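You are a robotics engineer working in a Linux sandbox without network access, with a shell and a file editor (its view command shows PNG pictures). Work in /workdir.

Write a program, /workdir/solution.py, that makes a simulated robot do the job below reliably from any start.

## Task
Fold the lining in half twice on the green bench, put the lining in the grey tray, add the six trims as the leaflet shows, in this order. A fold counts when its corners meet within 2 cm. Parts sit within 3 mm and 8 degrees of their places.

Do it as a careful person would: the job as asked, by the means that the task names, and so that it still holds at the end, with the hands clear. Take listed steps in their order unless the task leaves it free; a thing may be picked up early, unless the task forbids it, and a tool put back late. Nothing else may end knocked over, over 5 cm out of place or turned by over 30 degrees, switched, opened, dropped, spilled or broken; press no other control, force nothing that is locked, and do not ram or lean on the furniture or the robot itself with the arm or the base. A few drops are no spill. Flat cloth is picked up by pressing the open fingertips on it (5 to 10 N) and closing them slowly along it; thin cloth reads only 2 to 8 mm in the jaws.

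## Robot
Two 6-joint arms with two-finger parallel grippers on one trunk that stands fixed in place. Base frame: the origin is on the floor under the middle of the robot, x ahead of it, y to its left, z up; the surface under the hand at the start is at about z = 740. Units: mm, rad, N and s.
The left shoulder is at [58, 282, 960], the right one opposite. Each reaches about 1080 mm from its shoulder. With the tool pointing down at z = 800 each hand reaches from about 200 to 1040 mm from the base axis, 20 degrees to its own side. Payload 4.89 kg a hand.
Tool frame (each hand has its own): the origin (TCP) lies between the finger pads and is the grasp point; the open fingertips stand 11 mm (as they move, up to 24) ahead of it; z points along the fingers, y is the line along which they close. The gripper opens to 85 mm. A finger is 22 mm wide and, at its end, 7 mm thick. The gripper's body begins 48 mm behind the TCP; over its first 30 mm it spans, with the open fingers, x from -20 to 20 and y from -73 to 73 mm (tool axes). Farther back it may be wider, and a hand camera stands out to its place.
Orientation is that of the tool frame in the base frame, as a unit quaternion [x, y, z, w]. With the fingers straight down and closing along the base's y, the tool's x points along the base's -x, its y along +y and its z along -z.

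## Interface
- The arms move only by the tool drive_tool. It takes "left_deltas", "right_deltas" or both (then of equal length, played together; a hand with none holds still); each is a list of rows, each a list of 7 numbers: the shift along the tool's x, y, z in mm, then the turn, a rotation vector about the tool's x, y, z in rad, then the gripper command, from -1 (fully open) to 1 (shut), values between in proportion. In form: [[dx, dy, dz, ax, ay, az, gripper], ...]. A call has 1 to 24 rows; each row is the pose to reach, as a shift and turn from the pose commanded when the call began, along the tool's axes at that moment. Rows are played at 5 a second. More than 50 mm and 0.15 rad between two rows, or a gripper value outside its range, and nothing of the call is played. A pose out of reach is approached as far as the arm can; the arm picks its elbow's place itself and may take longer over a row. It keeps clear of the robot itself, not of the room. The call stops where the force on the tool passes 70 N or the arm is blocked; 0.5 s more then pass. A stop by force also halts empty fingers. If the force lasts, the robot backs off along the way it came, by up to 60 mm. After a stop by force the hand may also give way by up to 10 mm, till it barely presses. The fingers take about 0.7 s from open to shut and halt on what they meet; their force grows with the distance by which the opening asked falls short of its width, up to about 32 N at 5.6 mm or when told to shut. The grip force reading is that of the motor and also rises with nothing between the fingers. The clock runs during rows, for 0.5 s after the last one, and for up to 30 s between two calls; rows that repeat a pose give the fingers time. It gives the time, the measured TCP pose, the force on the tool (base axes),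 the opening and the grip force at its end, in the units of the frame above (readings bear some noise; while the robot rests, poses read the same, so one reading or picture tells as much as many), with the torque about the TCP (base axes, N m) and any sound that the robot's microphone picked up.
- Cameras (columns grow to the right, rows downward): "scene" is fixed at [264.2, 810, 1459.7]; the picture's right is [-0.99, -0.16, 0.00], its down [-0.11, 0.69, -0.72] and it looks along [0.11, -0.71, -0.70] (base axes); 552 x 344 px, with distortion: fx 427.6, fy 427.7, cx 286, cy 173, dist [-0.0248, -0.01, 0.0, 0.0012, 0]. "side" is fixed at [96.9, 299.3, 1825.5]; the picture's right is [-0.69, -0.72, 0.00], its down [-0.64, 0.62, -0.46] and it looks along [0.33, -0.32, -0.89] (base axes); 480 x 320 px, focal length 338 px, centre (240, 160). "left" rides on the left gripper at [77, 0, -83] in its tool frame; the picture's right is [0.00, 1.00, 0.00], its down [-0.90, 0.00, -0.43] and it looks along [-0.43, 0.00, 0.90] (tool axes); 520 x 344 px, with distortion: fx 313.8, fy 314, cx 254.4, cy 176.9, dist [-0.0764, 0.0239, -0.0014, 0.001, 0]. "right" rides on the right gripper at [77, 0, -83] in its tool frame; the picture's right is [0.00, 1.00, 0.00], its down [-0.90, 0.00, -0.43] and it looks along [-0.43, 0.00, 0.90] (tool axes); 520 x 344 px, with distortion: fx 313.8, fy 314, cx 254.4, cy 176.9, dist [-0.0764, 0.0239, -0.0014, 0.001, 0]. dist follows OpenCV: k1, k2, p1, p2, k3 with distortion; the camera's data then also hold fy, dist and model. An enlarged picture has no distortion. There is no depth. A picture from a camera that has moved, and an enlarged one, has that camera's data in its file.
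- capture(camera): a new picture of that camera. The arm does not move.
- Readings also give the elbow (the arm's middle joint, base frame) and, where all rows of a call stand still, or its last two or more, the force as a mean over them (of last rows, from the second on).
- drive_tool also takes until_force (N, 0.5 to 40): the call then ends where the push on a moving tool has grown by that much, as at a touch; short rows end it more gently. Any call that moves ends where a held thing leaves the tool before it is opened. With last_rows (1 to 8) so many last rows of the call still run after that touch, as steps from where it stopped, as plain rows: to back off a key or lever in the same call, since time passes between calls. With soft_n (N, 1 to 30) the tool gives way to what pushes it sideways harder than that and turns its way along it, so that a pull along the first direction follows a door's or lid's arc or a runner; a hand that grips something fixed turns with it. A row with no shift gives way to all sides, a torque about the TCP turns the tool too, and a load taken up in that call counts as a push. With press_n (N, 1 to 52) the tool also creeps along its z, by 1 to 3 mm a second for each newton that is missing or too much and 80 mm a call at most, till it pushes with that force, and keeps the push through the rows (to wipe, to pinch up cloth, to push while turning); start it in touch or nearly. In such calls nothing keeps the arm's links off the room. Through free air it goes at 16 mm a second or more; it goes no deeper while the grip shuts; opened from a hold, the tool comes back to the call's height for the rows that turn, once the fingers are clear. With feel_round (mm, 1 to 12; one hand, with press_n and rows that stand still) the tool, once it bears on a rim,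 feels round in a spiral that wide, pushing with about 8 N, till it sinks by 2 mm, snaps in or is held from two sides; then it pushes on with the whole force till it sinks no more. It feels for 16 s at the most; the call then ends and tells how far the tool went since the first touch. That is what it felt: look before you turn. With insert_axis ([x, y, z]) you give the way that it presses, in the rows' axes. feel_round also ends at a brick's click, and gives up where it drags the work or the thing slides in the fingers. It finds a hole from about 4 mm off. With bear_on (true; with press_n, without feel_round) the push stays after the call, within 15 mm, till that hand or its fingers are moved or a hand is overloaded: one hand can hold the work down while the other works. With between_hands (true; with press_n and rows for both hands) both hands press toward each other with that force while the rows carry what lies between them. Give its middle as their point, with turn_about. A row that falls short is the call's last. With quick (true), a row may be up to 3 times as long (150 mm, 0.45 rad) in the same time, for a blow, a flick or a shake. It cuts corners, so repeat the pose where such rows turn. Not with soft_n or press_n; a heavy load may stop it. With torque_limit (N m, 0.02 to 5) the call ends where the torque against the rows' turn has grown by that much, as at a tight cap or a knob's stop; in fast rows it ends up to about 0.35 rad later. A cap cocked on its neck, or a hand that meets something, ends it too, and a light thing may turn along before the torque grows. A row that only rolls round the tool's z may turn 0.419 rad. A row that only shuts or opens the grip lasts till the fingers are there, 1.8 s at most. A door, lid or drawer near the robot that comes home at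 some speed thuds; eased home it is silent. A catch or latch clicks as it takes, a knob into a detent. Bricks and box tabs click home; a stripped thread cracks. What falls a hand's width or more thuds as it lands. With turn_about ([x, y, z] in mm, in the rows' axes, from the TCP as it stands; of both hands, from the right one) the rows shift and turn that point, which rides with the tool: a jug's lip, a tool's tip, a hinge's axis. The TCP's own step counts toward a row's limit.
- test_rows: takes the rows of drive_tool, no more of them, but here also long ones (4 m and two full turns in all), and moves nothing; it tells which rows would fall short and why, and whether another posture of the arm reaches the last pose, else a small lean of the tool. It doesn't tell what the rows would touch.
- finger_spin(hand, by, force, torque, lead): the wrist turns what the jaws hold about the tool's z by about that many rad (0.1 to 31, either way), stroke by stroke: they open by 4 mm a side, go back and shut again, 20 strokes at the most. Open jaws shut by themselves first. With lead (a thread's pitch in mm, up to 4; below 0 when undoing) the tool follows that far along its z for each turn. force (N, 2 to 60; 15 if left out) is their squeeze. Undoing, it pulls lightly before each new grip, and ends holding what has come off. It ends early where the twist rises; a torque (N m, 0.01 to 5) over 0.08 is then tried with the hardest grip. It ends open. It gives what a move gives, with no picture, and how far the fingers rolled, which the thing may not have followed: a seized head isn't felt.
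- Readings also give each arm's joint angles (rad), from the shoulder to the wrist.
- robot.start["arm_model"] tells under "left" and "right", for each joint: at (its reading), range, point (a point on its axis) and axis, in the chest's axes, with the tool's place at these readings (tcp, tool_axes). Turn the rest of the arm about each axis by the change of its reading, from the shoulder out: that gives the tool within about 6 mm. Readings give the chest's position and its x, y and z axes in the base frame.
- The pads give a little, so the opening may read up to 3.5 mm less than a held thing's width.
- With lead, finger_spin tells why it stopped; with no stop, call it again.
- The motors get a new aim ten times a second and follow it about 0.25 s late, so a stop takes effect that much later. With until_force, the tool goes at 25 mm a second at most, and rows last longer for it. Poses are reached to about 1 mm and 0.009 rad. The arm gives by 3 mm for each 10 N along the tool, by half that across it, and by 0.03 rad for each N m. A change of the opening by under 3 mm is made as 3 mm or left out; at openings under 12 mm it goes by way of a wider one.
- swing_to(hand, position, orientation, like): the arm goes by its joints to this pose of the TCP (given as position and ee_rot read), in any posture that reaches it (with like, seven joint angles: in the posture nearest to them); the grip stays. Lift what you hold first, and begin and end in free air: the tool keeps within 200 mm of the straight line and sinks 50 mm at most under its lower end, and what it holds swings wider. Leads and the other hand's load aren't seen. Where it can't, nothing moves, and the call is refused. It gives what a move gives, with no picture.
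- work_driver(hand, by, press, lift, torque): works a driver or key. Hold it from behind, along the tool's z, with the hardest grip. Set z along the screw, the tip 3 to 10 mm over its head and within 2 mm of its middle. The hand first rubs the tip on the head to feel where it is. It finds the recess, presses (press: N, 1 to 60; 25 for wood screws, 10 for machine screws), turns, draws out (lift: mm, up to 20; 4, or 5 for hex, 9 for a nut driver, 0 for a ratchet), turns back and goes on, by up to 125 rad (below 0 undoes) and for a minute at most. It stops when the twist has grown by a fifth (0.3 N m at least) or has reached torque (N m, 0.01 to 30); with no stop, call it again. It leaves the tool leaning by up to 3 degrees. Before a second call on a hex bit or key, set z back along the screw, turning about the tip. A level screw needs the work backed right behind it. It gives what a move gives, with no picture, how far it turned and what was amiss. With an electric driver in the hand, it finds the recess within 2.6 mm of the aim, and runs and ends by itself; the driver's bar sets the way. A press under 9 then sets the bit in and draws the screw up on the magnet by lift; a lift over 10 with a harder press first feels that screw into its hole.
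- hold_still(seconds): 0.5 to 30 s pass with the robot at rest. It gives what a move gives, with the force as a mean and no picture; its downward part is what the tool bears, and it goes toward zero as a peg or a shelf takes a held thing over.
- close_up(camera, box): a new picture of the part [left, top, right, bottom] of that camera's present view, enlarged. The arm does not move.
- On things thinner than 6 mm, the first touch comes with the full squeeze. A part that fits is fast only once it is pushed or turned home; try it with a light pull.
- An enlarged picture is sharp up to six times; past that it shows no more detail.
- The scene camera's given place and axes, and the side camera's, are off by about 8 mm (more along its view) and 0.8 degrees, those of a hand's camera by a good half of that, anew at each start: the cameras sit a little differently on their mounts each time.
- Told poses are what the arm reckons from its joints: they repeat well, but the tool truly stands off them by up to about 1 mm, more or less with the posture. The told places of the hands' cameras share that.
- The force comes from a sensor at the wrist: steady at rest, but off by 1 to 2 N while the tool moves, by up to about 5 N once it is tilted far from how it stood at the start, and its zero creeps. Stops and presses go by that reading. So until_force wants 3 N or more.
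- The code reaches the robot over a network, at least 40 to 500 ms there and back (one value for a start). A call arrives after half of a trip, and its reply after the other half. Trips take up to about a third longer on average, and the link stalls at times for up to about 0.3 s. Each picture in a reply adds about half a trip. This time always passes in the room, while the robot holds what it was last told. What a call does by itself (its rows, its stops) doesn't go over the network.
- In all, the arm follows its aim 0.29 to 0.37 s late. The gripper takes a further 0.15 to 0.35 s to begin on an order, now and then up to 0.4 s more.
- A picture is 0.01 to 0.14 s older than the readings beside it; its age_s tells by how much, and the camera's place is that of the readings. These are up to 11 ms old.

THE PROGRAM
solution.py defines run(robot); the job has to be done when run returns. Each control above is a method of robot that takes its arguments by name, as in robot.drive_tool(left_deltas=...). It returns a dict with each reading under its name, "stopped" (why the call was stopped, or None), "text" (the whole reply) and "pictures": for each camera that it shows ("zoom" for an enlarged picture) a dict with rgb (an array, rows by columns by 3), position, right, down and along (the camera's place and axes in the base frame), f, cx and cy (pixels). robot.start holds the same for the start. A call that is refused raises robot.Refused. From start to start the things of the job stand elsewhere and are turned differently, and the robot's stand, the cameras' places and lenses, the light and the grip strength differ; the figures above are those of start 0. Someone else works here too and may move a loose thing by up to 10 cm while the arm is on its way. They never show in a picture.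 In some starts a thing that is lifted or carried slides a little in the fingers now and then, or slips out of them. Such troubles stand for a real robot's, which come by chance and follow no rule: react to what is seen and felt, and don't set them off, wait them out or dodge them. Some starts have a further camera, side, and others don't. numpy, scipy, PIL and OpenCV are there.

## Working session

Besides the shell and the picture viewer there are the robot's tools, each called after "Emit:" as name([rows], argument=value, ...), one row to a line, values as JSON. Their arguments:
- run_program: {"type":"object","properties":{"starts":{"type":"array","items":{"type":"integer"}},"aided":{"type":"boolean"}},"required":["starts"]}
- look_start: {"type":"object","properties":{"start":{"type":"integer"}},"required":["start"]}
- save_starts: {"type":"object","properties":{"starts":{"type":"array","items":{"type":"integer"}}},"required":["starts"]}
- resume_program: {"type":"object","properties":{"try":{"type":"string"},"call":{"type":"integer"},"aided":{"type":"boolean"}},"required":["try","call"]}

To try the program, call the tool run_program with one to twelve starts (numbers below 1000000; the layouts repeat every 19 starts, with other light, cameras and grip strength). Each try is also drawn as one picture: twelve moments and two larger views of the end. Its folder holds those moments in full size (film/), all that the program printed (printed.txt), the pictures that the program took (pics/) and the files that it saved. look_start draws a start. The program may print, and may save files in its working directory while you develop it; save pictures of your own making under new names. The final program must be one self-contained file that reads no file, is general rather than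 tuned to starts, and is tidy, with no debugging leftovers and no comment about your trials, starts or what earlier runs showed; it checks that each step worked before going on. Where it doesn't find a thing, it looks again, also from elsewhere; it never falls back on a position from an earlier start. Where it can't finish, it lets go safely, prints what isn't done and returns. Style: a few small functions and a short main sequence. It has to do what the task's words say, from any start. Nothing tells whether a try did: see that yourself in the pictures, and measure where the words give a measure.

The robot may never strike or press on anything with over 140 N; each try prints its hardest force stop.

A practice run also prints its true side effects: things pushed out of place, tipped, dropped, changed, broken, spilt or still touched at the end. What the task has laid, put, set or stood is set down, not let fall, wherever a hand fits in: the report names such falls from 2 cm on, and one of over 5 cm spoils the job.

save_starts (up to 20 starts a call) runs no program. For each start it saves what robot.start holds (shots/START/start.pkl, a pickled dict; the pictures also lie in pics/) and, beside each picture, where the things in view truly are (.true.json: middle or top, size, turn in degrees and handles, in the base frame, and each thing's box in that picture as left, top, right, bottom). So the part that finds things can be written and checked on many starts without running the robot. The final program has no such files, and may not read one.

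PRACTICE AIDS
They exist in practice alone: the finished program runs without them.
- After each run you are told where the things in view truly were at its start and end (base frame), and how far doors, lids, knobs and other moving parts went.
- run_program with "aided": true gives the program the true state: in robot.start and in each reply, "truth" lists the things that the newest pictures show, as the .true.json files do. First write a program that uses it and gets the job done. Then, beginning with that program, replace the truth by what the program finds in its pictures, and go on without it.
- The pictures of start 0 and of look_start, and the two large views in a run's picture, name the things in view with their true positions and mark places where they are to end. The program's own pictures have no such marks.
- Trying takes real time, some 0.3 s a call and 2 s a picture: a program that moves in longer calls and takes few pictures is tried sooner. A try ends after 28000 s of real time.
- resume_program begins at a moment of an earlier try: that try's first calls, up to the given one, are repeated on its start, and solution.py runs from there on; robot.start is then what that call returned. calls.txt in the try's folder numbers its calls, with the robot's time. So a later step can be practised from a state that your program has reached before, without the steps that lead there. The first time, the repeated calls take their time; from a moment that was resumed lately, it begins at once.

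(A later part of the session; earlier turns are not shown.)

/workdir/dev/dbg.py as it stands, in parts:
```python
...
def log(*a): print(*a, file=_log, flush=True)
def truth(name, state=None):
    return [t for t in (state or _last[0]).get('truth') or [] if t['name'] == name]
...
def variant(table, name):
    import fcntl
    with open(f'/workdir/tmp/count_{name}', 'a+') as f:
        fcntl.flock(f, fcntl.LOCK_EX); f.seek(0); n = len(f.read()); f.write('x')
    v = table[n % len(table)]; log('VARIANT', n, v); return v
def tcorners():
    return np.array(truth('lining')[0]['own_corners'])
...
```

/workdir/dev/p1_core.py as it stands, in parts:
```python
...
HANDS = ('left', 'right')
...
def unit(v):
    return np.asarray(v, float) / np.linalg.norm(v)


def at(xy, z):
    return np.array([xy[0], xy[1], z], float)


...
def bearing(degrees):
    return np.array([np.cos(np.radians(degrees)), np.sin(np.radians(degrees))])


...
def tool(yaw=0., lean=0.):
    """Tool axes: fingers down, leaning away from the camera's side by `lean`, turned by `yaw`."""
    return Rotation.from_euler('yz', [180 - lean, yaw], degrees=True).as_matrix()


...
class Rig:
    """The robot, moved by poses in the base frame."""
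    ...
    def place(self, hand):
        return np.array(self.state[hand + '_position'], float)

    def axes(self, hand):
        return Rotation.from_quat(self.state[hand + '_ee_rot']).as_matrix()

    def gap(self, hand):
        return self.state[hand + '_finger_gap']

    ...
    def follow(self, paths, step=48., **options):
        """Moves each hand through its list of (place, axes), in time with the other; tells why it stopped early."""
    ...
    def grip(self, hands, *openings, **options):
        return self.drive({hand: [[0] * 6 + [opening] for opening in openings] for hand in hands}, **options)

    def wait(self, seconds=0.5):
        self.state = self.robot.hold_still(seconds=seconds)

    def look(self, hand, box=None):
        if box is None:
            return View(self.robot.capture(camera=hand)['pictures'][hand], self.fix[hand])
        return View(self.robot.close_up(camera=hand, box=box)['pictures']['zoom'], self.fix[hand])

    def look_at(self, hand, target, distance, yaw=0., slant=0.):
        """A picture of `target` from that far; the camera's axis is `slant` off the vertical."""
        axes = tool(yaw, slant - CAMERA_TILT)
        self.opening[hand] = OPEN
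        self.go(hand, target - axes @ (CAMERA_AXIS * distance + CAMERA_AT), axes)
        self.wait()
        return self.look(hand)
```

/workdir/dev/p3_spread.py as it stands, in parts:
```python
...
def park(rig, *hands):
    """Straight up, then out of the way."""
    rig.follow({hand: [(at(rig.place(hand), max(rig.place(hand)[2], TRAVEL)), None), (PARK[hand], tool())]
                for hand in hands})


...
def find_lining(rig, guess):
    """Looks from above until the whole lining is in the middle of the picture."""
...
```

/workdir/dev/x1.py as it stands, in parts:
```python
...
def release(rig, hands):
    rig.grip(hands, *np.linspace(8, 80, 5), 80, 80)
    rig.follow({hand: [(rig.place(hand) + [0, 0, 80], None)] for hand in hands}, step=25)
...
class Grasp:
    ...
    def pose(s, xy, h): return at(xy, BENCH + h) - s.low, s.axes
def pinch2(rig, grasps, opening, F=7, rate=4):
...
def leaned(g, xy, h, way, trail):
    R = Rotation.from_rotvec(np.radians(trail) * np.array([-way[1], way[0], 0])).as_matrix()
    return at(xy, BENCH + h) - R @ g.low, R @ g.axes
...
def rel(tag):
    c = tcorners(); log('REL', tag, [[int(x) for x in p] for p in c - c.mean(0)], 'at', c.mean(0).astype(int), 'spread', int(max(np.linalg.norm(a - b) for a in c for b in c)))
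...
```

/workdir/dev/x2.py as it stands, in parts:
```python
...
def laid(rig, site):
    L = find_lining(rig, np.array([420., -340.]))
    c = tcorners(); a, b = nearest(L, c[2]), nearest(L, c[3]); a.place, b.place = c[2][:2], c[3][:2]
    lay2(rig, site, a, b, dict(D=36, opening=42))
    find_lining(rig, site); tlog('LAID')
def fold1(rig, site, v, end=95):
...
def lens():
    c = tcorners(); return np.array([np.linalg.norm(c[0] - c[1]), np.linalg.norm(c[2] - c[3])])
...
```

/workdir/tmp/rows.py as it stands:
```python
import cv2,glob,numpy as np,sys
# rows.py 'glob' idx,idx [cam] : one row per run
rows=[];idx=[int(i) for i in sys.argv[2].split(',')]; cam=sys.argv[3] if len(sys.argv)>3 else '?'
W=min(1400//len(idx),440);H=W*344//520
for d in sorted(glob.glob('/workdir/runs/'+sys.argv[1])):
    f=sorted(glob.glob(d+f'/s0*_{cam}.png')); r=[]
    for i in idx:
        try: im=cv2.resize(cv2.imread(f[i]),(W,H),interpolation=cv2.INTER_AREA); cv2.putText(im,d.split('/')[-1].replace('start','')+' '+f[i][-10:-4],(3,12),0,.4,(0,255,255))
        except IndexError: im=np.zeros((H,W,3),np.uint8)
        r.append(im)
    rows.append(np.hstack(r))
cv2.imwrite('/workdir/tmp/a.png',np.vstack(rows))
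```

Emit:
resume_program(try="030_start171", call=83, aided=true)

```text
start 171: the program ran to its end; ended at 239 s after 20 calls; force stops 0; side effects: none; picture: runs/037_start171/film.png
truly, at the start (base frame, mm): lining middle [407.0, -355.0, 753.0], its own corners [[380.0, -401.0, 741.0], [317.0, -346.0, 741.0], [361.0, -203.0, 741.0], [522.0, -417.0, 741.0]], 38% lying open; green bench top [620.0, 125.0, 740.0], turned 90.0 degrees; grey tray top [360.0, 170.0, 746.0], turned -90.0 degrees; small webbing roll middle [540.0, 433.0, 761.0], turned -9.0 degrees; small thread cone middle [466.0, 446.0, 788.0], turned -84.0 degrees; zip tape roll middle [418.0, 368.0, 764.0], turned -84.0 degrees; wound bobbin middle [406.0, 421.0, 755.0], turned 35.0 degrees; wound bobbin middle [357.0, 361.0, 755.0], turned -50.0 degrees; strap buckle middle [247.0, 392.0, 755.0], turned 75.0 degrees; tray leaflet middle [690.0, -10.0, 873.0], turned -90.0 degrees; trims board middle [400.0, 401.0, 747.0], turned -84.0 degrees; grey tray middle [420.0, 170.0, 774.0], turned -90.0 degrees
truly, at the end (base frame, mm): lining middle [404.0, 167.0, 754.0], its own corners [[386.0, 68.0, 750.0], [377.0, 69.0, 747.0], [389.0, 64.0, 747.0], [394.0, 63.0, 750.0]], 25% lying open; green bench top [620.0, 125.0, 740.0], turned 90.0 degrees; grey tray top [360.0, 170.0, 746.0], turned -90.0 degrees; small webbing roll middle [540.0, 433.0, 761.0], turned -9.0 degrees; small thread cone middle [466.0, 446.0, 788.0], turned -84.0 degrees; zip tape roll middle [418.0, 368.0, 764.0], turned -84.0 degrees; wound bobbin middle [406.0, 421.0, 755.0], turned 35.0 degrees; wound bobbin middle [357.0, 361.0, 755.0], turned -50.0 degrees; strap buckle middle [247.0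, 392.0, 755.0], turned 75.0 degrees; grey tray middle [420.0, 170.0, 774.0], turned -90.0 degrees; trims board middle [400.0, 401.0, 747.0], turned -84.0 degrees; tray leaflet middle [690.0, -10.0, 873.0], turned -90.0 degrees
```

Emit:
resume_program(try="030_start171", call=83, aided=true)

```text
start 171: the program ran to its end; ended at 237 s after 19 calls; force stops 0; side effects: none; picture: runs/038_start171/film.png
truly, at the start (base frame, mm): lining middle [407.0, -355.0, 753.0], its own corners [[380.0, -401.0, 741.0], [317.0, -346.0, 741.0], [361.0, -203.0, 741.0], [522.0, -417.0, 741.0]], 38% lying open; green bench top [620.0, 125.0, 740.0], turned 90.0 degrees; grey tray top [360.0, 170.0, 746.0], turned -90.0 degrees; small webbing roll middle [540.0, 433.0, 761.0], turned -9.0 degrees; small thread cone middle [466.0, 446.0, 788.0], turned -84.0 degrees; zip tape roll middle [418.0, 368.0, 764.0], turned -84.0 degrees; wound bobbin middle [406.0, 421.0, 755.0], turned 35.0 degrees; wound bobbin middle [357.0, 361.0, 755.0], turned -50.0 degrees; strap buckle middle [247.0, 392.0, 755.0], turned 75.0 degrees; tray leaflet middle [690.0, -10.0, 873.0], turned -90.0 degrees; trims board middle [400.0, 401.0, 747.0], turned -84.0 degrees; grey tray middle [420.0, 170.0, 774.0], turned -90.0 degrees
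truly, at the end (base frame, mm): lining middle [358.0, 184.0, 751.0], its own corners [[305.0, 96.0, 747.0], [304.0, 106.0, 747.0], [313.0, 94.0, 747.0], [317.0, 95.0, 750.0]], 26% lying open; green bench top [620.0, 125.0, 740.0], turned 90.0 degrees; grey tray top [360.0, 170.0, 746.0], turned -90.0 degrees; small webbing roll middle [540.0, 433.0, 761.0], turned -9.0 degrees; small thread cone middle [466.0, 446.0, 788.0], turned -84.0 degrees; zip tape roll middle [418.0, 368.0, 764.0], turned -84.0 degrees; wound bobbin middle [406.0, 421.0, 755.0], turned 35.0 degrees; wound bobbin middle [357.0, 361.0, 755.0], turned -50.0 degrees; strap buckle middle [247.0, 392.0, 755.0], turned 75.0 degrees; grey tray middle [420.0, 170.0, 774.0], turned -90.0 degrees; trims board middle [400.0, 401.0, 747.0], turned -84.0 degrees; tray leaflet middle [690.0, -10.0, 873.0], turned -90.0 degrees
```

```bash
cd /workdir; cat runs/03[678]*/log.txt | sed 's/pinch2.*->//' | cut -c1-170; python3 tmp/rows.py '03[678]*' 0,1,2,-1 l
```

```text
VARIANT 0 {'u': 0, 'k': 15, 'op': 44, 'F': 8, 'h': 50}
REL BEFORE [[-2, 0, 0], [-4, 10, -1], [0, -2, -1], [6, -8, 2]] at [ 359 -159  742] spread 21
[423.6 -95. ] 81.00459345233695 [0. 1.]
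[5-9 s1 t220 r53]  True l[424.6 -29.  766.9] F[ 1.2 -0.4  7.2] g2.7/31.9 r[ 401.1 -400.5 1080.8] F[-0.3  1.  -0.6] g85.3/0.1
REL PINCHED [[-3, -2, 0], [-4, 13, -1], [1, -2, -1], [6, -8, 2]] at [ 356 -148  742] spread 24
REL UP [[0, -7, 0], [-3, 16, 0], [1, 0, 0], [2, -9, 0]] at [ 358 -110  741] spread 25
REL DOWN [[0, -8, 0], [-5, 17, 0], [3, 0, 0], [1, -8, 0]] at [302 111 747] spread 26
REL END [[-7, 0, 0], [-4, 14, -1], [7, -2, -1], [4, -10, 2]] at [298 119 748] spread 26
REL top 774.0
VARIANT 1 {'u': 45, 'k': 15, 'op': 44, 'F': 8, 'h': 50}
REL BEFORE [[-2, 0, 0], [-4, 10, -1], [0, -2, -1], [6, -8, 2]] at [ 359 -159  742] spread 21
[468.4 -94.6] 77.60040316709915 [0. 1.]
[5-9 s1 t221 r52]  True l[469.9 -32.3 766.5] F[ 0.5 -1.7  7.4] g4.9/6.8 r[ 400.8 -400.8 1079.9] F[-0.4  1.  -0.5] g85.3/0.1
REL PINCHED [[-1, 0, 0], [-4, 10, -1], [0, -2, -1], [6, -8, 2]] at [ 359 -154  742] spread 22
REL UP [[0, -1, 0], [-6, 10, -1], [0, -2, -1], [6, -7, 1]] at [ 382 -133  742] spread 22
REL DOWN [[0, 1, 1], [-9, 3, -1], [2, -2, -1], [7, -3, 1]] at [386  66 748] spread 18
REL END [[0, 2, 1], [-9, 3, -1], [2, -2, -1], [7, -3, 1]] at [386  66 748] spread 18
REL top 780.0
VARIANT 2 {'u': 0, 'k': 15, 'op': 30, 'F': 8, 'h': 45}
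REL BEFORE [[-2, 0, 0], [-4, 10, -1], [0, -2, -1], [6, -8, 2]] at [ 359 -159  742] spread 21
[423.4 -94.1] 80.88038169885648 [0. 1.]
[5-9 s1 t221 r50]  True l[424.7 -27.7 766.6] F[-1.3  0.4  8.1] g5.9/8.6 r[ 400.9 -400.8 1080.5] F[-0.6  0.5 -0.3] g85.3/0.1
REL PINCHED [[-2, 0, 0], [-4, 10, -1], [0, -2, -1], [6, -7, 1]] at [ 358 -154  742] spread 21
REL UP [[-2, 0, 0], [-3, 10, 0], [0, -2, 0], [6, -8, 1]] at [ 361 -122  741] spread 20
REL DOWN [[-5, 1, 0], [-4, 8, -1], [2, -5, -1], [7, -4, 2]] at [307 103 748] spread 17
REL END [[-4, -1, 0], [-5, 8, 0], [3, -3, 0], [7, -2, 2]] at [309  97 747] spread 17
REL top 775.0
```

View /workdir/tmp/a.png

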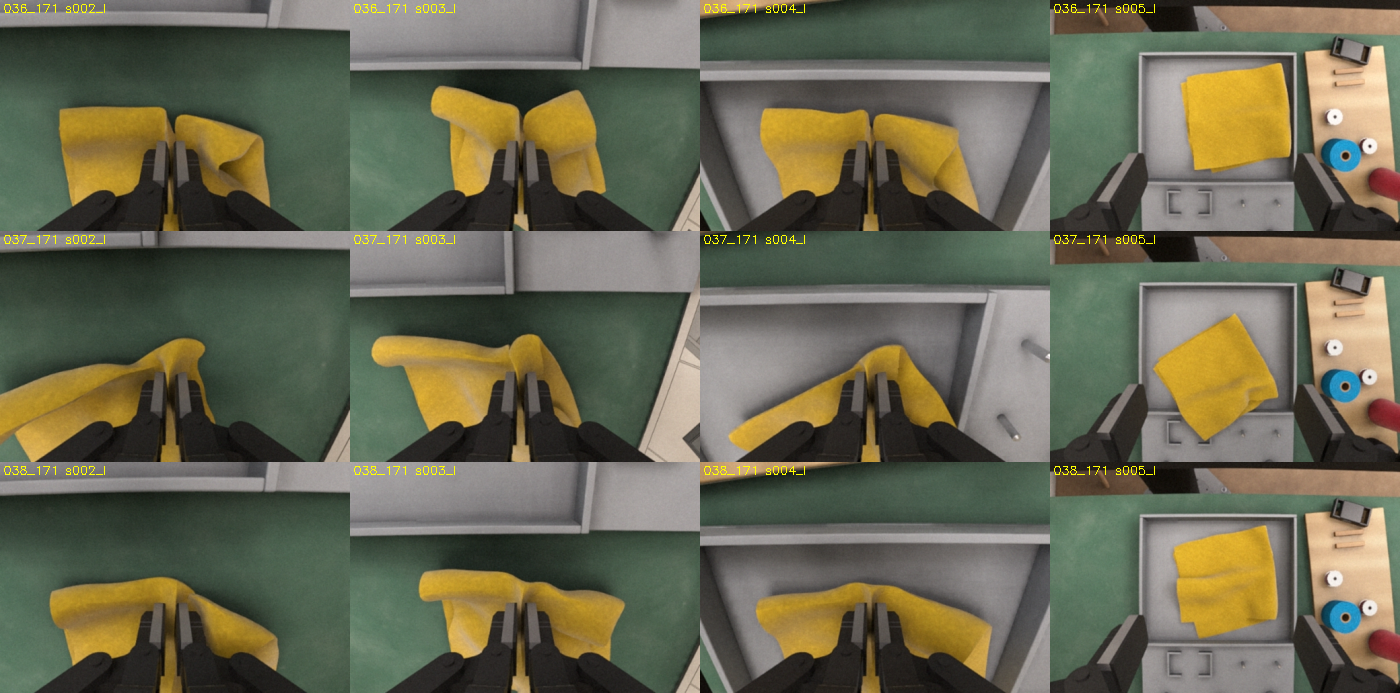

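```bash
cd /workdir
cat > dev/x3.py <<'E'
def strip():
    c = tcorners()[:, :2]; l, r = (c[1] + c[2]) / 2, (c[0] + c[3]) / 2
    across = unit(l - r); way = np.array([across[1], -across[0]]); m = (l + r) / 2
    return m, across, way
def drape3(rig, G, ends, way, depth, v):
    trail, drag = v['trail'], v.get('drag', 45)
    P = lambda h, back, z, t=0: leaned(G[h], ends[h] - way * back, z, way, t)
    rig.follow({h: [g.pose(g.xy, 177 - depth[h])] for h, g in G.items()}, step=15)
    rig.follow({h: [P(h, 135 + drag, 177 - depth[h])] for h in G}, step=15)
    rig.wait(1.5); rig.look('right'); rel('HANG')
    D = {h: depth[h] - 22 for h in G}
    rig.follow({h: [P(h, 135 + drag * .7, 130 - D[h], trail * .2), P(h, 45 + D[h] * .7, 30 - D[h] * .3, trail), P(h, D[h], v.get('h1', 12) + trail / 8, trail)] for h in G}, step=15)
    rig.look('right'); rel('DOWN')
    rig.grip(G, 8, 14, 20, 20, 20)
    if v['sweep']:
        rig.follow({h: [P(h, D[h] - 10, v['sweep'] + trail / 6, trail), P(h, -45, v['sweep'] + trail / 6, trail)] for h in G}, step=6)
    else:
        rig.follow({h: [(rig.place(h) - rig.axes(h)[:, 2] * (40 + D[h]), None)] for h in G}, step=8)
    rig.follow({h: [(rig.place(h) + [0, 0, 100], None)] for h in G}, step=25)
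def fold2(rig, v, L):
    m, across, way = strip()
    o = L.outline[np.abs((L.outline - m) @ across) < 15]; far = ((o - m) @ way).max()
    gl = Grasp(m + way * (far - v.get('k', 15)), across, way * 20); gr = Grasp(m + way * v.get('e', 30), across, -way * 15)
    rig.follow({'left': [gl.pose(gl.xy, 300)], 'right': [gr.pose(gr.xy, 300)]})
    l0 = lens()
    pinch2(rig, {'left': gl}, 44, 8)
    rig.follow({'left': [gl.pose(gl.xy, v['h'])]}, step=10)
    rig.opening['right'] = v['op']
    rig.follow({'right': [gr.pose(gr.xy, v['h'] + 25)]})
    rig.look('right'); g1 = l0 - lens()
    off = (strip()[0] - gr.xy) @ across
    gr.xy = gr.xy + across * off
    rig.follow({'right': [gr.pose(gr.xy, v['h'] + 20), gr.pose(gr.xy, v['hr'])]}, step=12)
    if v['comb']:
        rig.grip(['right'], *np.linspace(v['op'], v['comb'], 12)[1:], v['comb'], v['comb'])
        rig.look('right'); g2 = l0 - lens(); depth = 25
        rig.follow({'right': [gr.pose(gr.xy, v['hr'] + (g2.mean() + v['comb']) / 2 - depth - 5)]}, step=6)
        rig.grip(['right'], 8, 0, 0, 0)
    else:
        rig.grip(['right'], *np.linspace(v['op'], 0, 14)[1:], 0, 0, 0)
        rig.look('right'); g2 = l0 - lens(); depth = g2.mean() / 2 - 3
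    rig.look('right')
    log('REL gather', g1, g2, l0 - lens(), 'off', round(off, 1), round((strip()[0] - gr.xy) @ across, 1), 'gaps', rig.gap('left'), rig.gap('right'))
    G = {'left': gl, 'right': gr}
    drape3(rig, G, {h: g.xy + across * v.get('end', 55) for h, g in G.items()}, across, {'left': 22, 'right': depth}, v)
    L = find_lining(rig, m + way * 70 - across * 20); rel('FOLD2'); log('REL top', truth('lining')[0]['top_z'])
    return L
def transfer(rig, v, L, home, H='left'):
    (cx, cy), (w, h), a = cv2.minAreaRect(L.outline.astype(np.float32)); d = bearing((a + 45) % 90 - 45 + 90); side = np.array([d[1], -d[0]])
    m = np.array([cx, cy])
    o = L.outline[np.abs((L.outline - m) @ side) < 20]; far = ((o - m) @ d).max()
    g = Grasp(m + d * (far - v.get('tk', 15)), side, yaw0=-90)
    rig.follow({'right': [(np.array([400., -400, 1080]), tool())], H: [g.pose(g.xy, 250)]})
    ok = pinch2(rig, {H: g}, v.get('top', 30), 8)
    p = g.xy; e = home + d * (far - 15)
    rig.follow({H: [g.pose(p + d * 5, 25), g.pose(p + d * 25, 45)]}, step=10)
    rig.follow({H: [g.pose([e[0], 80], 45), g.pose(e - d * 40, 40), g.pose(e, 14)]}, step=12); gap = rig.gap(H)
    release(rig, [H])
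    rig.look_at(H, at(home, 746), 350); rel('END'); log('REL top', truth('lining')[0]['top_z'], ok, gap)
E
cat > dev/e25.py <<'E'
TABLE = [dict(h=h, op=op, hr=7, comb=c, trail=t, sweep=s) for h, op in ((55, 78), (42, 78)) for c in (0, 14) for t, s in ((0, 7), (30, 0), (30, 9))]
def run(robot):
    v = variant(TABLE, 'e25')
    rig = Rig(robot); park(rig, *HANDS)
    site = np.array([415., -164.])
    laid(rig, site)
    L = fold1(rig, site, dict(trail=35, sweep=0), end=80)
    L = fold2(rig, v, L)
    transfer(rig, v, L, np.array([360., 170]))
E
dev/mk x1 x2 x3 e25
```

```text
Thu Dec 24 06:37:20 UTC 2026
```

Emit:
run_program(starts=[0,19,38,57,76,95,114,133,152,171,190,209], aided=true)

```text
start 0: the program ran to its end; ended at 223 s after 86 calls; force stops 0; side effects: none; picture: runs/039_start0/film.png
truly, at the start (base frame, mm): lining middle [407.0, -355.0, 753.0], its own corners [[380.0, -401.0, 741.0], [317.0, -346.0, 741.0], [361.0, -203.0, 741.0], [522.0, -417.0, 741.0]], 38% lying open; green bench top [620.0, 125.0, 740.0], turned 90.0 degrees; grey tray top [360.0, 170.0, 746.0], turned -90.0 degrees; small webbing roll middle [540.0, 433.0, 761.0], turned -9.0 degrees; small thread cone middle [466.0, 446.0, 788.0], turned -84.0 degrees; zip tape roll middle [418.0, 368.0, 764.0], turned -84.0 degrees; wound bobbin middle [406.0, 421.0, 755.0], turned 35.0 degrees; wound bobbin middle [357.0, 361.0, 755.0], turned -50.0 degrees; strap buckle middle [247.0, 392.0, 755.0], turned 75.0 degrees; tray leaflet middle [690.0, -10.0, 873.0], turned -90.0 degrees; grey tray middle [420.0, 170.0, 774.0], turned -90.0 degrees; trims board middle [400.0, 401.0, 747.0], turned -84.0 degrees; roll of pouch cloth middle [854.0, -400.0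, 782.0], turned -180.0 degrees
truly, at the end (base frame, mm): lining middle [375.0, 130.0, 757.0], its own corners [[324.0, 94.0, 749.0], [289.0, 51.0, 760.0], [420.0, 37.0, 741.0], [470.0, 48.0, 766.0]], 33% lying open; green bench top [620.0, 125.0, 740.0], turned 90.0 degrees; grey tray top [360.0, 170.0, 746.0], turned -90.0 degrees; small webbing roll middle [540.0, 433.0, 761.0], turned -9.0 degrees; small thread cone middle [466.0, 446.0, 788.0], turned -84.0 degrees; zip tape roll middle [418.0, 368.0, 764.0], turned -84.0 degrees; wound bobbin middle [406.0, 421.0, 755.0], turned 35.0 degrees; wound bobbin middle [357.0, 361.0, 755.0], turned -50.0 degrees; strap buckle middle [247.0, 392.0, 755.0], turned 75.0 degrees; grey tray middle [420.0, 170.0, 774.0], turned -90.0 degrees; trims board middle [400.0, 401.0, 747.0], turned -84.0 degrees; tray leaflet middle [690.0, -10.0, 873.0], turned -90.0 degrees

start 19: the program ran to its end; ended at 230 s after 87 calls; force stops 0; side effects: none; picture: runs/039_start19/film.png
truly, at the start (base frame, mm): lining middle [407.0, -355.0, 753.0], its own corners [[380.0, -401.0, 741.0], [317.0, -346.0, 741.0], [362.0, -203.0, 741.0], [522.0, -416.0, 741.0]], 38% lying open; green bench top [620.0, 125.0, 740.0], turned 90.0 degrees; grey tray top [360.0, 170.0, 746.0], turned -90.0 degrees; small webbing roll middle [540.0, 433.0, 761.0], turned -9.0 degrees; small thread cone middle [465.0, 446.0, 788.0], turned -84.0 degrees; zip tape roll middle [418.0, 368.0, 764.0], turned -84.0 degrees; wound bobbin middle [406.0, 421.0, 755.0], turned 35.0 degrees; wound bobbin middle [357.0, 361.0, 755.0], turned -50.0 degrees; strap buckle middle [247.0, 392.0, 755.0], turned 75.0 degrees; tray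 leaflet middle [690.0, -10.0, 873.0], turned -90.0 degrees; trims board middle [399.0, 401.0, 747.0], turned -84.0 degrees; grey tray middle [420.0, 170.0, 774.0], turned -90.0 degrees; roll of pouch cloth middle [854.0, -400.0, 782.0], turned -180.0 degrees
truly, at the end (base frame, mm): lining middle [425.0, -131.0, 743.0], its own corners [[340.0, -199.0, 741.0], [381.0, -185.0, 741.0], [377.0, -214.0, 741.0], [349.0, -210.0, 744.0]], 29% lying open; green bench top [620.0, 125.0, 740.0], turned 90.0 degrees; grey tray top [360.0, 170.0, 746.0], turned -90.0 degrees; small webbing roll middle [540.0, 433.0, 761.0], turned -9.0 degrees; small thread cone middle [465.0, 446.0, 788.0], turned -84.0 degrees; zip tape roll middle [418.0, 368.0, 764.0], turned -84.0 degrees; wound bobbin middle [406.0, 421.0, 755.0], turned 35.0 degrees; wound bobbin middle [357.0, 361.0, 755.0], turned -50.0 degrees; strap buckle middle [247.0, 392.0, 755.0], turned 75.0 degrees; grey tray middle [420.0, 170.0, 774.0], turned -90.0 degrees; trims board middle [399.0, 401.0, 747.0], turned -84.0 degrees; tray leaflet middle [690.0, -10.0, 873.0], turned -90.0 degrees

start 38: the program ran to its end; ended at 250 s after 86 calls; force stops 0; side effects: none; picture: runs/039_start38/film.png
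truly, at the start (base frame, mm): lining middle [407.0, -355.0, 753.0], its own corners [[380.0, -401.0, 741.0], [317.0, -346.0, 741.0], [361.0, -203.0, 741.0], [522.0, -417.0, 741.0]], 38% lying open; green bench top [620.0, 125.0, 740.0], turned 90.0 degrees; grey tray top [360.0, 170.0, 746.0], turned -90.0 degrees; small webbing roll middle [540.0, 433.0, 761.0], turned -9.0 degrees; small thread cone middle [466.0, 446.0, 788.0], turned -84.0 degrees; zip tape roll middle [418.0, 368.0, 764.0], turned -84.0 degrees; wound bobbin middle [406.0, 421.0, 755.0], turned 35.0 degrees; wound bobbin middle [357.0, 361.0, 755.0], turned -50.0 degrees; strap buckle middle [247.0, 392.0, 755.0], turned 75.0 degrees; grey tray middle [420.0, 170.0, 774.0], turned -90.0 degrees; tray leaflet middle [690.0, -10.0, 873.0], turned -90.0 degrees; trims board middle [400.0, 401.0, 747.0], turned -84.0 degrees
truly, at the end (base frame, mm): lining middle [428.0, -152.0, 749.0], its own corners [[331.0, -189.0, 741.0], [383.0, -136.0, 741.0], [391.0, -195.0, 741.0], [351.0, -215.0, 748.0]], 24% lying open; green bench top [620.0, 125.0, 740.0], turned 90.0 degrees; grey tray top [360.0, 170.0, 746.0], turned -90.0 degrees; small webbing roll middle [540.0, 433.0, 761.0], turned -9.0 degrees; small thread cone middle [466.0, 446.0, 788.0], turned -84.0 degrees; zip tape roll middle [418.0, 368.0, 764.0], turned -84.0 degrees; wound bobbin middle [406.0, 421.0, 755.0], turned 35.0 degrees; wound bobbin middle [357.0, 361.0, 755.0], turned -50.0 degrees; strap buckle middle [247.0, 392.0, 755.0], turned 75.0 degrees; grey tray middle [420.0, 170.0, 774.0], turned -90.0 degrees; trims board middle [400.0, 401.0, 747.0], turned -84.0 degrees; tray leaflet middle [690.0, -10.0, 873.0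], turned -90.0 degrees

start 57: the program ran to its end; ended at 209 s after 86 calls; force stops 0; side effects: none; picture: runs/039_start57/film.png
truly, at the start (base frame, mm): lining middle [407.0, -355.0, 753.0], its own corners [[380.0, -401.0, 741.0], [317.0, -346.0, 741.0], [361.0, -203.0, 741.0], [522.0, -417.0, 741.0]], 38% lying open; green bench top [620.0, 125.0, 740.0], turned 90.0 degrees; grey tray top [360.0, 170.0, 746.0], turned -90.0 degrees; small webbing roll middle [540.0, 433.0, 761.0], turned -9.0 degrees; small thread cone middle [466.0, 446.0, 788.0], turned -84.0 degrees; zip tape roll middle [418.0, 368.0, 764.0], turned -84.0 degrees; wound bobbin middle [406.0, 421.0, 755.0], turned 35.0 degrees; wound bobbin middle [357.0, 361.0, 755.0], turned -50.0 degrees; strap buckle middle [247.0, 392.0, 755.0], turned 75.0 degrees; grey tray middle [420.0, 170.0, 774.0], turned -90.0 degrees; tray leaflet middle [690.0, -10.0, 873.0], turned -90.0 degrees; trims board middle [400.0, 401.0, 747.0], turned -84.0 degrees; roll of pouch cloth middle [854.0, -400.0, 782.0], turned -180.0 degrees
truly, at the end (base frame, mm): lining middle [390.0, 144.0, 756.0], its own corners [[309.0, 62.0, 747.0], [342.0, 57.0, 749.0], [496.0, 49.0, 759.0], [441.0, 60.0, 755.0]], 33% lying open; green bench top [620.0, 125.0, 740.0], turned 90.0 degrees; grey tray top [360.0, 170.0, 746.0], turned -90.0 degrees; small webbing roll middle [540.0, 433.0, 761.0], turned -9.0 degrees; small thread cone middle [466.0, 446.0, 788.0], turned -84.0 degrees; zip tape roll middle [418.0, 368.0, 764.0], turned -84.0 degrees; wound bobbin middle [406.0, 421.0, 755.0], turned 35.0 degrees; wound bobbin middle [357.0, 361.0, 755.0], turned -50.0 degrees;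 strap buckle middle [247.0, 392.0, 755.0], turned 75.0 degrees; grey tray middle [420.0, 170.0, 774.0], turned -90.0 degrees; trims board middle [400.0, 401.0, 747.0], turned -84.0 degrees; tray leaflet middle [690.0, -10.0, 873.0], turned -90.0 degrees

start 76: the program ran to its end; ended at 249 s after 86 calls; force stops 0; side effects: none; picture: runs/039_start76/film.png
truly, at the start (base frame, mm): lining middle [407.0, -355.0, 753.0], its own corners [[380.0, -401.0, 741.0], [317.0, -346.0, 741.0], [361.0, -203.0, 741.0], [522.0, -417.0, 741.0]], 38% lying open; green bench top [620.0, 125.0, 740.0], turned 90.0 degrees; grey tray top [360.0, 170.0, 746.0], turned -90.0 degrees; small webbing roll middle [540.0, 433.0, 761.0], turned -9.0 degrees; small thread cone middle [466.0, 446.0, 788.0], turned -84.0 degrees; zip tape roll middle [418.0, 368.0, 764.0], turned -84.0 degrees; wound bobbin middle [406.0, 421.0, 755.0], turned 35.0 degrees; wound bobbin middle [357.0, 361.0, 755.0], turned -50.0 degrees; strap buckle middle [247.0, 392.0, 755.0], turned 75.0 degrees; tray leaflet middle [690.0, -10.0, 873.0], turned -90.0 degrees; grey tray middle [420.0, 170.0, 774.0], turned -90.0 degrees; trims board middle [400.0, 401.0, 747.0], turned -84.0 degrees; roll of pouch cloth middle [854.0, -400.0, 782.0], turned -180.0 degrees
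truly, at the end (base frame, mm): lining middle [366.0, 148.0, 755.0], its own corners [[310.0, 89.0, 752.0], [261.0, 84.0, 753.0], [432.0, 51.0, 769.0], [459.0, 50.0, 774.0]], 28% lying open; green bench top [620.0, 125.0, 740.0], turned 90.0 degrees; grey tray top [360.0, 170.0, 746.0], turned -90.0 degrees; small webbing roll middle [540.0, 433.0, 761.0], turned -9.0 degrees; small thread cone middle [466.0, 446.0, 788.0], turned -84.0 degrees; zip tape roll middle [418.0, 368.0, 764.0], turned -84.0 degrees; wound bobbin middle [406.0, 421.0, 755.0], turned 35.0 degrees; wound bobbin middle [357.0, 361.0, 755.0], turned -50.0 degrees; strap buckle middle [247.0, 392.0, 755.0], turned 75.0 degrees; grey tray middle [420.0, 170.0, 774.0], turned -90.0 degrees; trims board middle [400.0, 401.0, 747.0], turned -84.0 degrees; tray leaflet middle [690.0, -10.0, 873.0], turned -90.0 degrees

start 95: the program ran to its end; ended at 231 s after 84 calls; force stops 0; side effects: none; picture: runs/039_start95/film.png
truly, at the start (base frame, mm): lining middle [407.0, -355.0, 753.0], its own corners [[380.0, -401.0, 741.0], [317.0, -346.0, 741.0], [361.0, -203.0, 741.0], [522.0, -417.0, 741.0]], 38% lying open; green bench top [620.0, 125.0, 740.0], turned 90.0 degrees; grey tray top [360.0, 170.0, 746.0], turned -90.0 degrees; small webbing roll middle [540.0, 433.0, 761.0], turned -9.0 degrees; small thread cone middle [466.0, 446.0, 788.0], turned -84.0 degrees; zip tape roll middle [418.0, 368.0, 764.0], turned -84.0 degrees; wound bobbin middle [406.0, 421.0, 755.0], turned 35.0 degrees; wound bobbin middle [357.0, 361.0, 755.0], turned -50.0 degrees; strap buckle middle [247.0, 392.0, 755.0], turned 75.0 degrees; tray leaflet middle [690.0, -10.0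, 873.0], turned -90.0 degrees; grey tray middle [420.0, 170.0, 774.0], turned -90.0 degrees; trims board middle [400.0, 401.0, 747.0], turned -84.0 degrees
truly, at the end (base frame, mm): lining middle [367.0, 153.0, 751.0], its own corners [[276.0, 128.0, 747.0], [313.0, 84.0, 747.0], [320.0, 66.0, 747.0], [333.0, 52.0, 778.0]], 29% lying open; grey tray top [360.0, 170.0, 746.0], turned -90.0 degrees; small webbing roll middle [540.0, 433.0, 761.0], turned -9.0 degrees; small thread cone middle [466.0, 446.0, 788.0], turned -84.0 degrees; zip tape roll middle [418.0, 368.0, 764.0], turned -84.0 degrees; wound bobbin middle [406.0, 421.0, 755.0], turned 35.0 degrees; wound bobbin middle [357.0, 361.0, 755.0], turned -50.0 degrees; strap buckle middle [247.0, 392.0, 755.0], turned 75.0 degrees; grey tray middle [420.0, 170.0, 774.0], turned -90.0 degrees; trims board middle [400.0, 401.0, 747.0], turned -84.0 degrees; tray leaflet middle [690.0, -10.0, 873.0], turned -90.0 degrees

start 114: the program ran to its end; ended at 229 s after 84 calls; force stops 0; side effects: none; picture: runs/039_start114/film.png
truly, at the start (base frame, mm): lining middle [407.0, -355.0, 753.0], its own corners [[380.0, -401.0, 741.0], [317.0, -346.0, 741.0], [361.0, -203.0, 741.0], [522.0, -417.0, 741.0]], 38% lying open; green bench top [620.0, 125.0, 740.0], turned 90.0 degrees; grey tray top [360.0, 170.0, 746.0], turned -90.0 degrees; small webbing roll middle [540.0, 433.0, 761.0], turned -9.0 degrees; small thread cone middle [466.0, 446.0, 788.0], turned -84.0 degrees; zip tape roll middle [418.0, 368.0, 764.0], turned -84.0 degrees; wound bobbin middle [406.0, 421.0, 755.0], turned 35.0 degrees; wound bobbin middle [357.0, 361.0, 755.0], turned -50.0 degrees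; strap buckle middle [247.0, 392.0, 755.0], turned 75.0 degrees; tray leaflet middle [690.0, -10.0, 873.0], turned -90.0 degrees; grey tray middle [420.0, 170.0, 774.0], turned -90.0 degrees; trims board middle [400.0, 401.0, 747.0], turned -84.0 degrees; roll of pouch cloth middle [854.0, -400.0, 782.0], turned -180.0 degrees
truly, at the end (base frame, mm): lining middle [364.0, 168.0, 757.0], its own corners [[261.0, 136.0, 747.0], [315.0, 153.0, 747.0], [369.0, 52.0, 749.0], [341.0, 56.0, 747.0]], 27% lying open; green bench top [620.0, 125.0, 740.0], turned 90.0 degrees; grey tray top [360.0, 170.0, 746.0], turned -90.0 degrees; small webbing roll middle [540.0, 433.0, 761.0], turned -9.0 degrees; small thread cone middle [466.0, 446.0, 788.0], turned -84.0 degrees; zip tape roll middle [418.0, 368.0, 764.0], turned -84.0 degrees; wound bobbin middle [406.0, 421.0, 755.0], turned 35.0 degrees; wound bobbin middle [357.0, 361.0, 755.0], turned -50.0 degrees; strap buckle middle [247.0, 392.0, 755.0], turned 75.0 degrees; grey tray middle [420.0, 170.0, 774.0], turned -90.0 degrees; trims board middle [400.0, 401.0, 747.0], turned -84.0 degrees; tray leaflet middle [690.0, -10.0, 873.0], turned -90.0 degrees

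start 133: the program ran to its end; ended at 217 s after 85 calls; force stops 0; side effects: none; picture: runs/039_start133/film.png
truly, at the start (base frame, mm): lining middle [407.0, -355.0, 753.0], its own corners [[380.0, -401.0, 741.0], [317.0, -346.0, 741.0], [361.0, -203.0, 741.0], [522.0, -417.0, 741.0]], 38% lying open; green bench top [620.0, 125.0, 740.0], turned 90.0 degrees; grey tray top [360.0, 170.0, 746.0], turned -90.0 degrees; small webbing roll middle [540.0, 433.0, 761.0], turned -9.0 degrees; small thread cone middle [466.0, 446.0, 788.0], turned -84.0 degrees; zip tape roll middle [418.0, 368.0, 764.0], turned -84.0 degrees; wound bobbin middle [406.0, 421.0, 755.0], turned 35.0 degrees; wound bobbin middle [357.0, 361.0, 755.0], turned -50.0 degrees; strap buckle middle [247.0, 392.0, 755.0], turned 75.0 degrees; tray leaflet middle [690.0, -10.0, 873.0], turned -90.0 degrees; grey tray middle [420.0, 170.0, 774.0], turned -90.0 degrees; trims board middle [400.0, 401.0, 747.0], turned -84.0 degrees
truly, at the end (base frame, mm): lining middle [384.0, 143.0, 754.0], its own corners [[324.0, 79.0, 757.0], [317.0, 51.0, 761.0], [455.0, 29.0, 762.0], [381.0, 50.0, 768.0]], 33% lying open; grey tray top [360.0, 170.0, 746.0], turned -90.0 degrees; small webbing roll middle [540.0, 433.0, 761.0], turned -9.0 degrees; small thread cone middle [466.0, 446.0, 788.0], turned -84.0 degrees; zip tape roll middle [418.0, 368.0, 764.0], turned -84.0 degrees; wound bobbin middle [406.0, 421.0, 755.0], turned 35.0 degrees; wound bobbin middle [357.0, 361.0, 755.0], turned -50.0 degrees; strap buckle middle [247.0, 392.0, 755.0], turned 75.0 degrees; grey tray middle [420.0, 170.0, 774.0], turned -90.0 degrees; trims board middle [400.0, 401.0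, 747.0], turned -84.0 degrees; tray leaflet middle [690.0, -10.0, 873.0], turned -90.0 degrees

start 152: the program ran to its end; ended at 224 s after 89 calls; force stops 0; side effects: none; picture: runs/039_start152/film.png
truly, at the start (base frame, mm): lining middle [407.0, -355.0, 753.0], its own corners [[380.0, -401.0, 741.0], [317.0, -346.0, 741.0], [361.0, -203.0, 741.0], [522.0, -417.0, 741.0]], 38% lying open; green bench top [620.0, 125.0, 740.0], turned 90.0 degrees; grey tray top [360.0, 170.0, 746.0], turned -90.0 degrees; small webbing roll middle [540.0, 433.0, 761.0], turned -9.0 degrees; small thread cone middle [466.0, 446.0, 788.0], turned -84.0 degrees; zip tape roll middle [418.0, 368.0, 764.0], turned -84.0 degrees; wound bobbin middle [406.0, 421.0, 755.0], turned 35.0 degrees; wound bobbin middle [357.0, 361.0, 755.0], turned -50.0 degrees; strap buckle middle [247.0, 392.0, 755.0], turned 75.0 degrees; tray leaflet middle [690.0, -10.0, 873.0], turned -90.0 degrees; trims board middle [400.0, 401.0, 747.0], turned -84.0 degrees; grey tray middle [420.0, 170.0, 774.0], turned -90.0 degrees
truly, at the end (base frame, mm): lining middle [368.0, 168.0, 750.0], its own corners [[291.0, 85.0, 747.0], [317.0, 93.0, 746.0], [331.0, 73.0, 747.0], [316.0, 70.0, 747.0]], 28% lying open; green bench top [620.0, 125.0, 740.0], turned 90.0 degrees; grey tray top [360.0, 170.0, 746.0], turned -90.0 degrees; small webbing roll middle [540.0, 433.0, 761.0], turned -9.0 degrees; small thread cone middle [466.0, 446.0, 788.0], turned -84.0 degrees; zip tape roll middle [418.0, 368.0, 764.0], turned -84.0 degrees; wound bobbin middle [406.0, 421.0, 755.0], turned 35.0 degrees; wound bobbin middle [357.0, 361.0, 755.0], turned -50.0 degrees;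 strap buckle middle [247.0, 392.0, 755.0], turned 75.0 degrees; grey tray middle [420.0, 170.0, 774.0], turned -90.0 degrees; trims board middle [400.0, 401.0, 747.0], turned -84.0 degrees; tray leaflet middle [690.0, -10.0, 873.0], turned -90.0 degrees

start 171: the program ran to its end; ended at 208 s after 86 calls; force stops 0; side effects: none; picture: runs/039_start171/film.png
truly, at the start (base frame, mm): lining middle [407.0, -355.0, 753.0], its own corners [[380.0, -401.0, 741.0], [317.0, -346.0, 741.0], [361.0, -203.0, 741.0], [522.0, -417.0, 741.0]], 38% lying open; green bench top [620.0, 125.0, 740.0], turned 90.0 degrees; grey tray top [360.0, 170.0, 746.0], turned -90.0 degrees; small webbing roll middle [540.0, 433.0, 761.0], turned -9.0 degrees; small thread cone middle [466.0, 446.0, 788.0], turned -84.0 degrees; zip tape roll middle [418.0, 368.0, 764.0], turned -84.0 degrees; wound bobbin middle [406.0, 421.0, 755.0], turned 35.0 degrees; wound bobbin middle [357.0, 361.0, 755.0], turned -50.0 degrees; strap buckle middle [247.0, 392.0, 755.0], turned 75.0 degrees; tray leaflet middle [690.0, -10.0, 873.0], turned -90.0 degrees; trims board middle [400.0, 401.0, 747.0], turned -84.0 degrees; grey tray middle [420.0, 170.0, 774.0], turned -90.0 degrees
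truly, at the end (base frame, mm): lining middle [362.0, 169.0, 756.0], its own corners [[290.0, 108.0, 747.0], [307.0, 139.0, 746.0], [297.0, 80.0, 747.0], [306.0, 80.0, 748.0]], 26% lying open; green bench top [620.0, 125.0, 740.0], turned 90.0 degrees; grey tray top [360.0, 170.0, 746.0], turned -90.0 degrees; small webbing roll middle [540.0, 433.0, 761.0], turned -9.0 degrees; small thread cone middle [466.0, 446.0, 788.0], turned -84.0 degrees; zip tape roll middle [418.0, 368.0, 764.0], turned -84.0 degrees; wound bobbin middle [406.0, 421.0, 755.0], turned 35.0 degrees; wound bobbin middle [357.0, 361.0, 755.0], turned -50.0 degrees; strap buckle middle [247.0, 392.0, 755.0], turned 75.0 degrees; grey tray middle [420.0, 170.0, 774.0], turned -90.0 degrees; trims board middle [400.0, 401.0, 747.0], turned -84.0 degrees; tray leaflet middle [690.0, -10.0, 873.0], turned -90.0 degrees

start 190: the program ran to its end; ended at 260 s after 87 calls; force stops 0; side effects: none; picture: runs/039_start190/film.png
truly, at the start (base frame, mm): lining middle [407.0, -355.0, 753.0], its own corners [[380.0, -401.0, 741.0], [317.0, -346.0, 741.0], [362.0, -203.0, 741.0], [522.0, -416.0, 741.0]], 38% lying open; green bench top [620.0, 125.0, 740.0], turned 90.0 degrees; grey tray top [360.0, 170.0, 746.0], turned -90.0 degrees; small webbing roll middle [540.0, 433.0, 761.0], turned -9.0 degrees; small thread cone middle [465.0, 446.0, 788.0], turned -84.0 degrees; zip tape roll middle [418.0, 368.0, 764.0], turned -84.0 degrees; wound bobbin middle [406.0, 421.0, 755.0], turned 35.0 degrees; wound bobbin middle [357.0, 361.0, 755.0], turned -50.0 degrees; strap buckle middle [247.0, 392.0, 755.0], turned 75.0 degrees; roll of pouch cloth middle [854.0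, -400.0, 782.0], turned -180.0 degrees; grey tray middle [420.0, 170.0, 774.0], turned -90.0 degrees; tray leaflet middle [690.0, -10.0, 873.0], turned -90.0 degrees; trims board middle [399.0, 401.0, 747.0], turned -84.0 degrees; roll of pouch cloth middle [969.0, -410.0, 790.0], turned -180.0 degrees
truly, at the end (base frame, mm): lining middle [363.0, 134.0, 756.0], its own corners [[300.0, 117.0, 748.0], [319.0, 46.0, 772.0], [332.0, 33.0, 772.0], [292.0, 52.0, 750.0]], 29% lying open; green bench top [620.0, 125.0, 740.0], turned 90.0 degrees; grey tray top [360.0, 170.0, 746.0], turned -90.0 degrees; small webbing roll middle [540.0, 433.0, 761.0], turned -9.0 degrees; small thread cone middle [465.0, 446.0, 788.0], turned -84.0 degrees; zip tape roll middle [418.0, 368.0, 764.0], turned -84.0 degrees; wound bobbin middle [406.0, 421.0, 755.0], turned 35.0 degrees; wound bobbin middle [357.0, 361.0, 755.0], turned -50.0 degrees; strap buckle middle [247.0, 392.0, 755.0], turned 75.0 degrees; grey tray middle [420.0, 170.0, 774.0], turned -90.0 degrees; trims board middle [399.0, 401.0, 747.0], turned -84.0 degrees; tray leaflet middle [690.0, -10.0, 873.0], turned -90.0 degrees

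start 209: the program ran to its end; ended at 249 s after 84 calls; force stops 0; side effects: none; picture: runs/039_start209/film.png
truly, at the start (base frame, mm): lining middle [407.0, -355.0, 753.0], its own corners [[380.0, -401.0, 741.0], [317.0, -346.0, 741.0], [361.0, -203.0, 741.0], [522.0, -417.0, 741.0]], 38% lying open; green bench top [620.0, 125.0, 740.0], turned 90.0 degrees; grey tray top [360.0, 170.0, 746.0], turned -90.0 degrees; small webbing roll middle [540.0, 433.0, 761.0], turned -9.0 degrees; small thread cone middle [466.0, 446.0, 788.0], turned -84.0 degrees; zip tape roll middle [418.0, 368.0, 764.0], turned -84.0 degrees; wound bobbin middle [406.0, 421.0, 755.0], turned 35.0 degrees; wound bobbin middle [357.0, 361.0, 755.0], turned -50.0 degrees; strap buckle middle [247.0, 392.0, 755.0], turned 75.0 degrees; tray leaflet middle [690.0, -10.0, 873.0], turned -90.0 degrees; grey tray middle [420.0, 170.0, 774.0], turned -90.0 degrees; trims board middle [400.0, 401.0, 747.0], turned -84.0 degrees; roll of pouch cloth middle [854.0, -400.0, 782.0], turned -180.0 degrees
truly, at the end (base frame, mm): lining middle [460.0, -179.0, 750.0], its own corners [[332.0, -210.0, 741.0], [378.0, -217.0, 741.0], [483.0, -170.0, 741.0], [488.0, -287.0, 744.0]], 32% lying open; green bench top [620.0, 125.0, 740.0], turned 90.0 degrees; grey tray top [360.0, 170.0, 746.0], turned -90.0 degrees; small webbing roll middle [540.0, 433.0, 761.0], turned -9.0 degrees; small thread cone middle [466.0, 446.0, 788.0], turned -84.0 degrees; zip tape roll middle [418.0, 368.0, 764.0], turned -84.0 degrees; wound bobbin middle [406.0, 421.0, 755.0], turned 35.0 degrees; wound bobbin middle [357.0, 361.0, 755.0], turned -50.0 degrees; strap buckle middle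 [247.0, 392.0, 755.0], turned 75.0 degrees; grey tray middle [420.0, 170.0, 774.0], turned -90.0 degrees; trims board middle [400.0, 401.0, 747.0], turned -84.0 degrees; tray leaflet middle [690.0, -10.0, 873.0], turned -90.0 degrees
```

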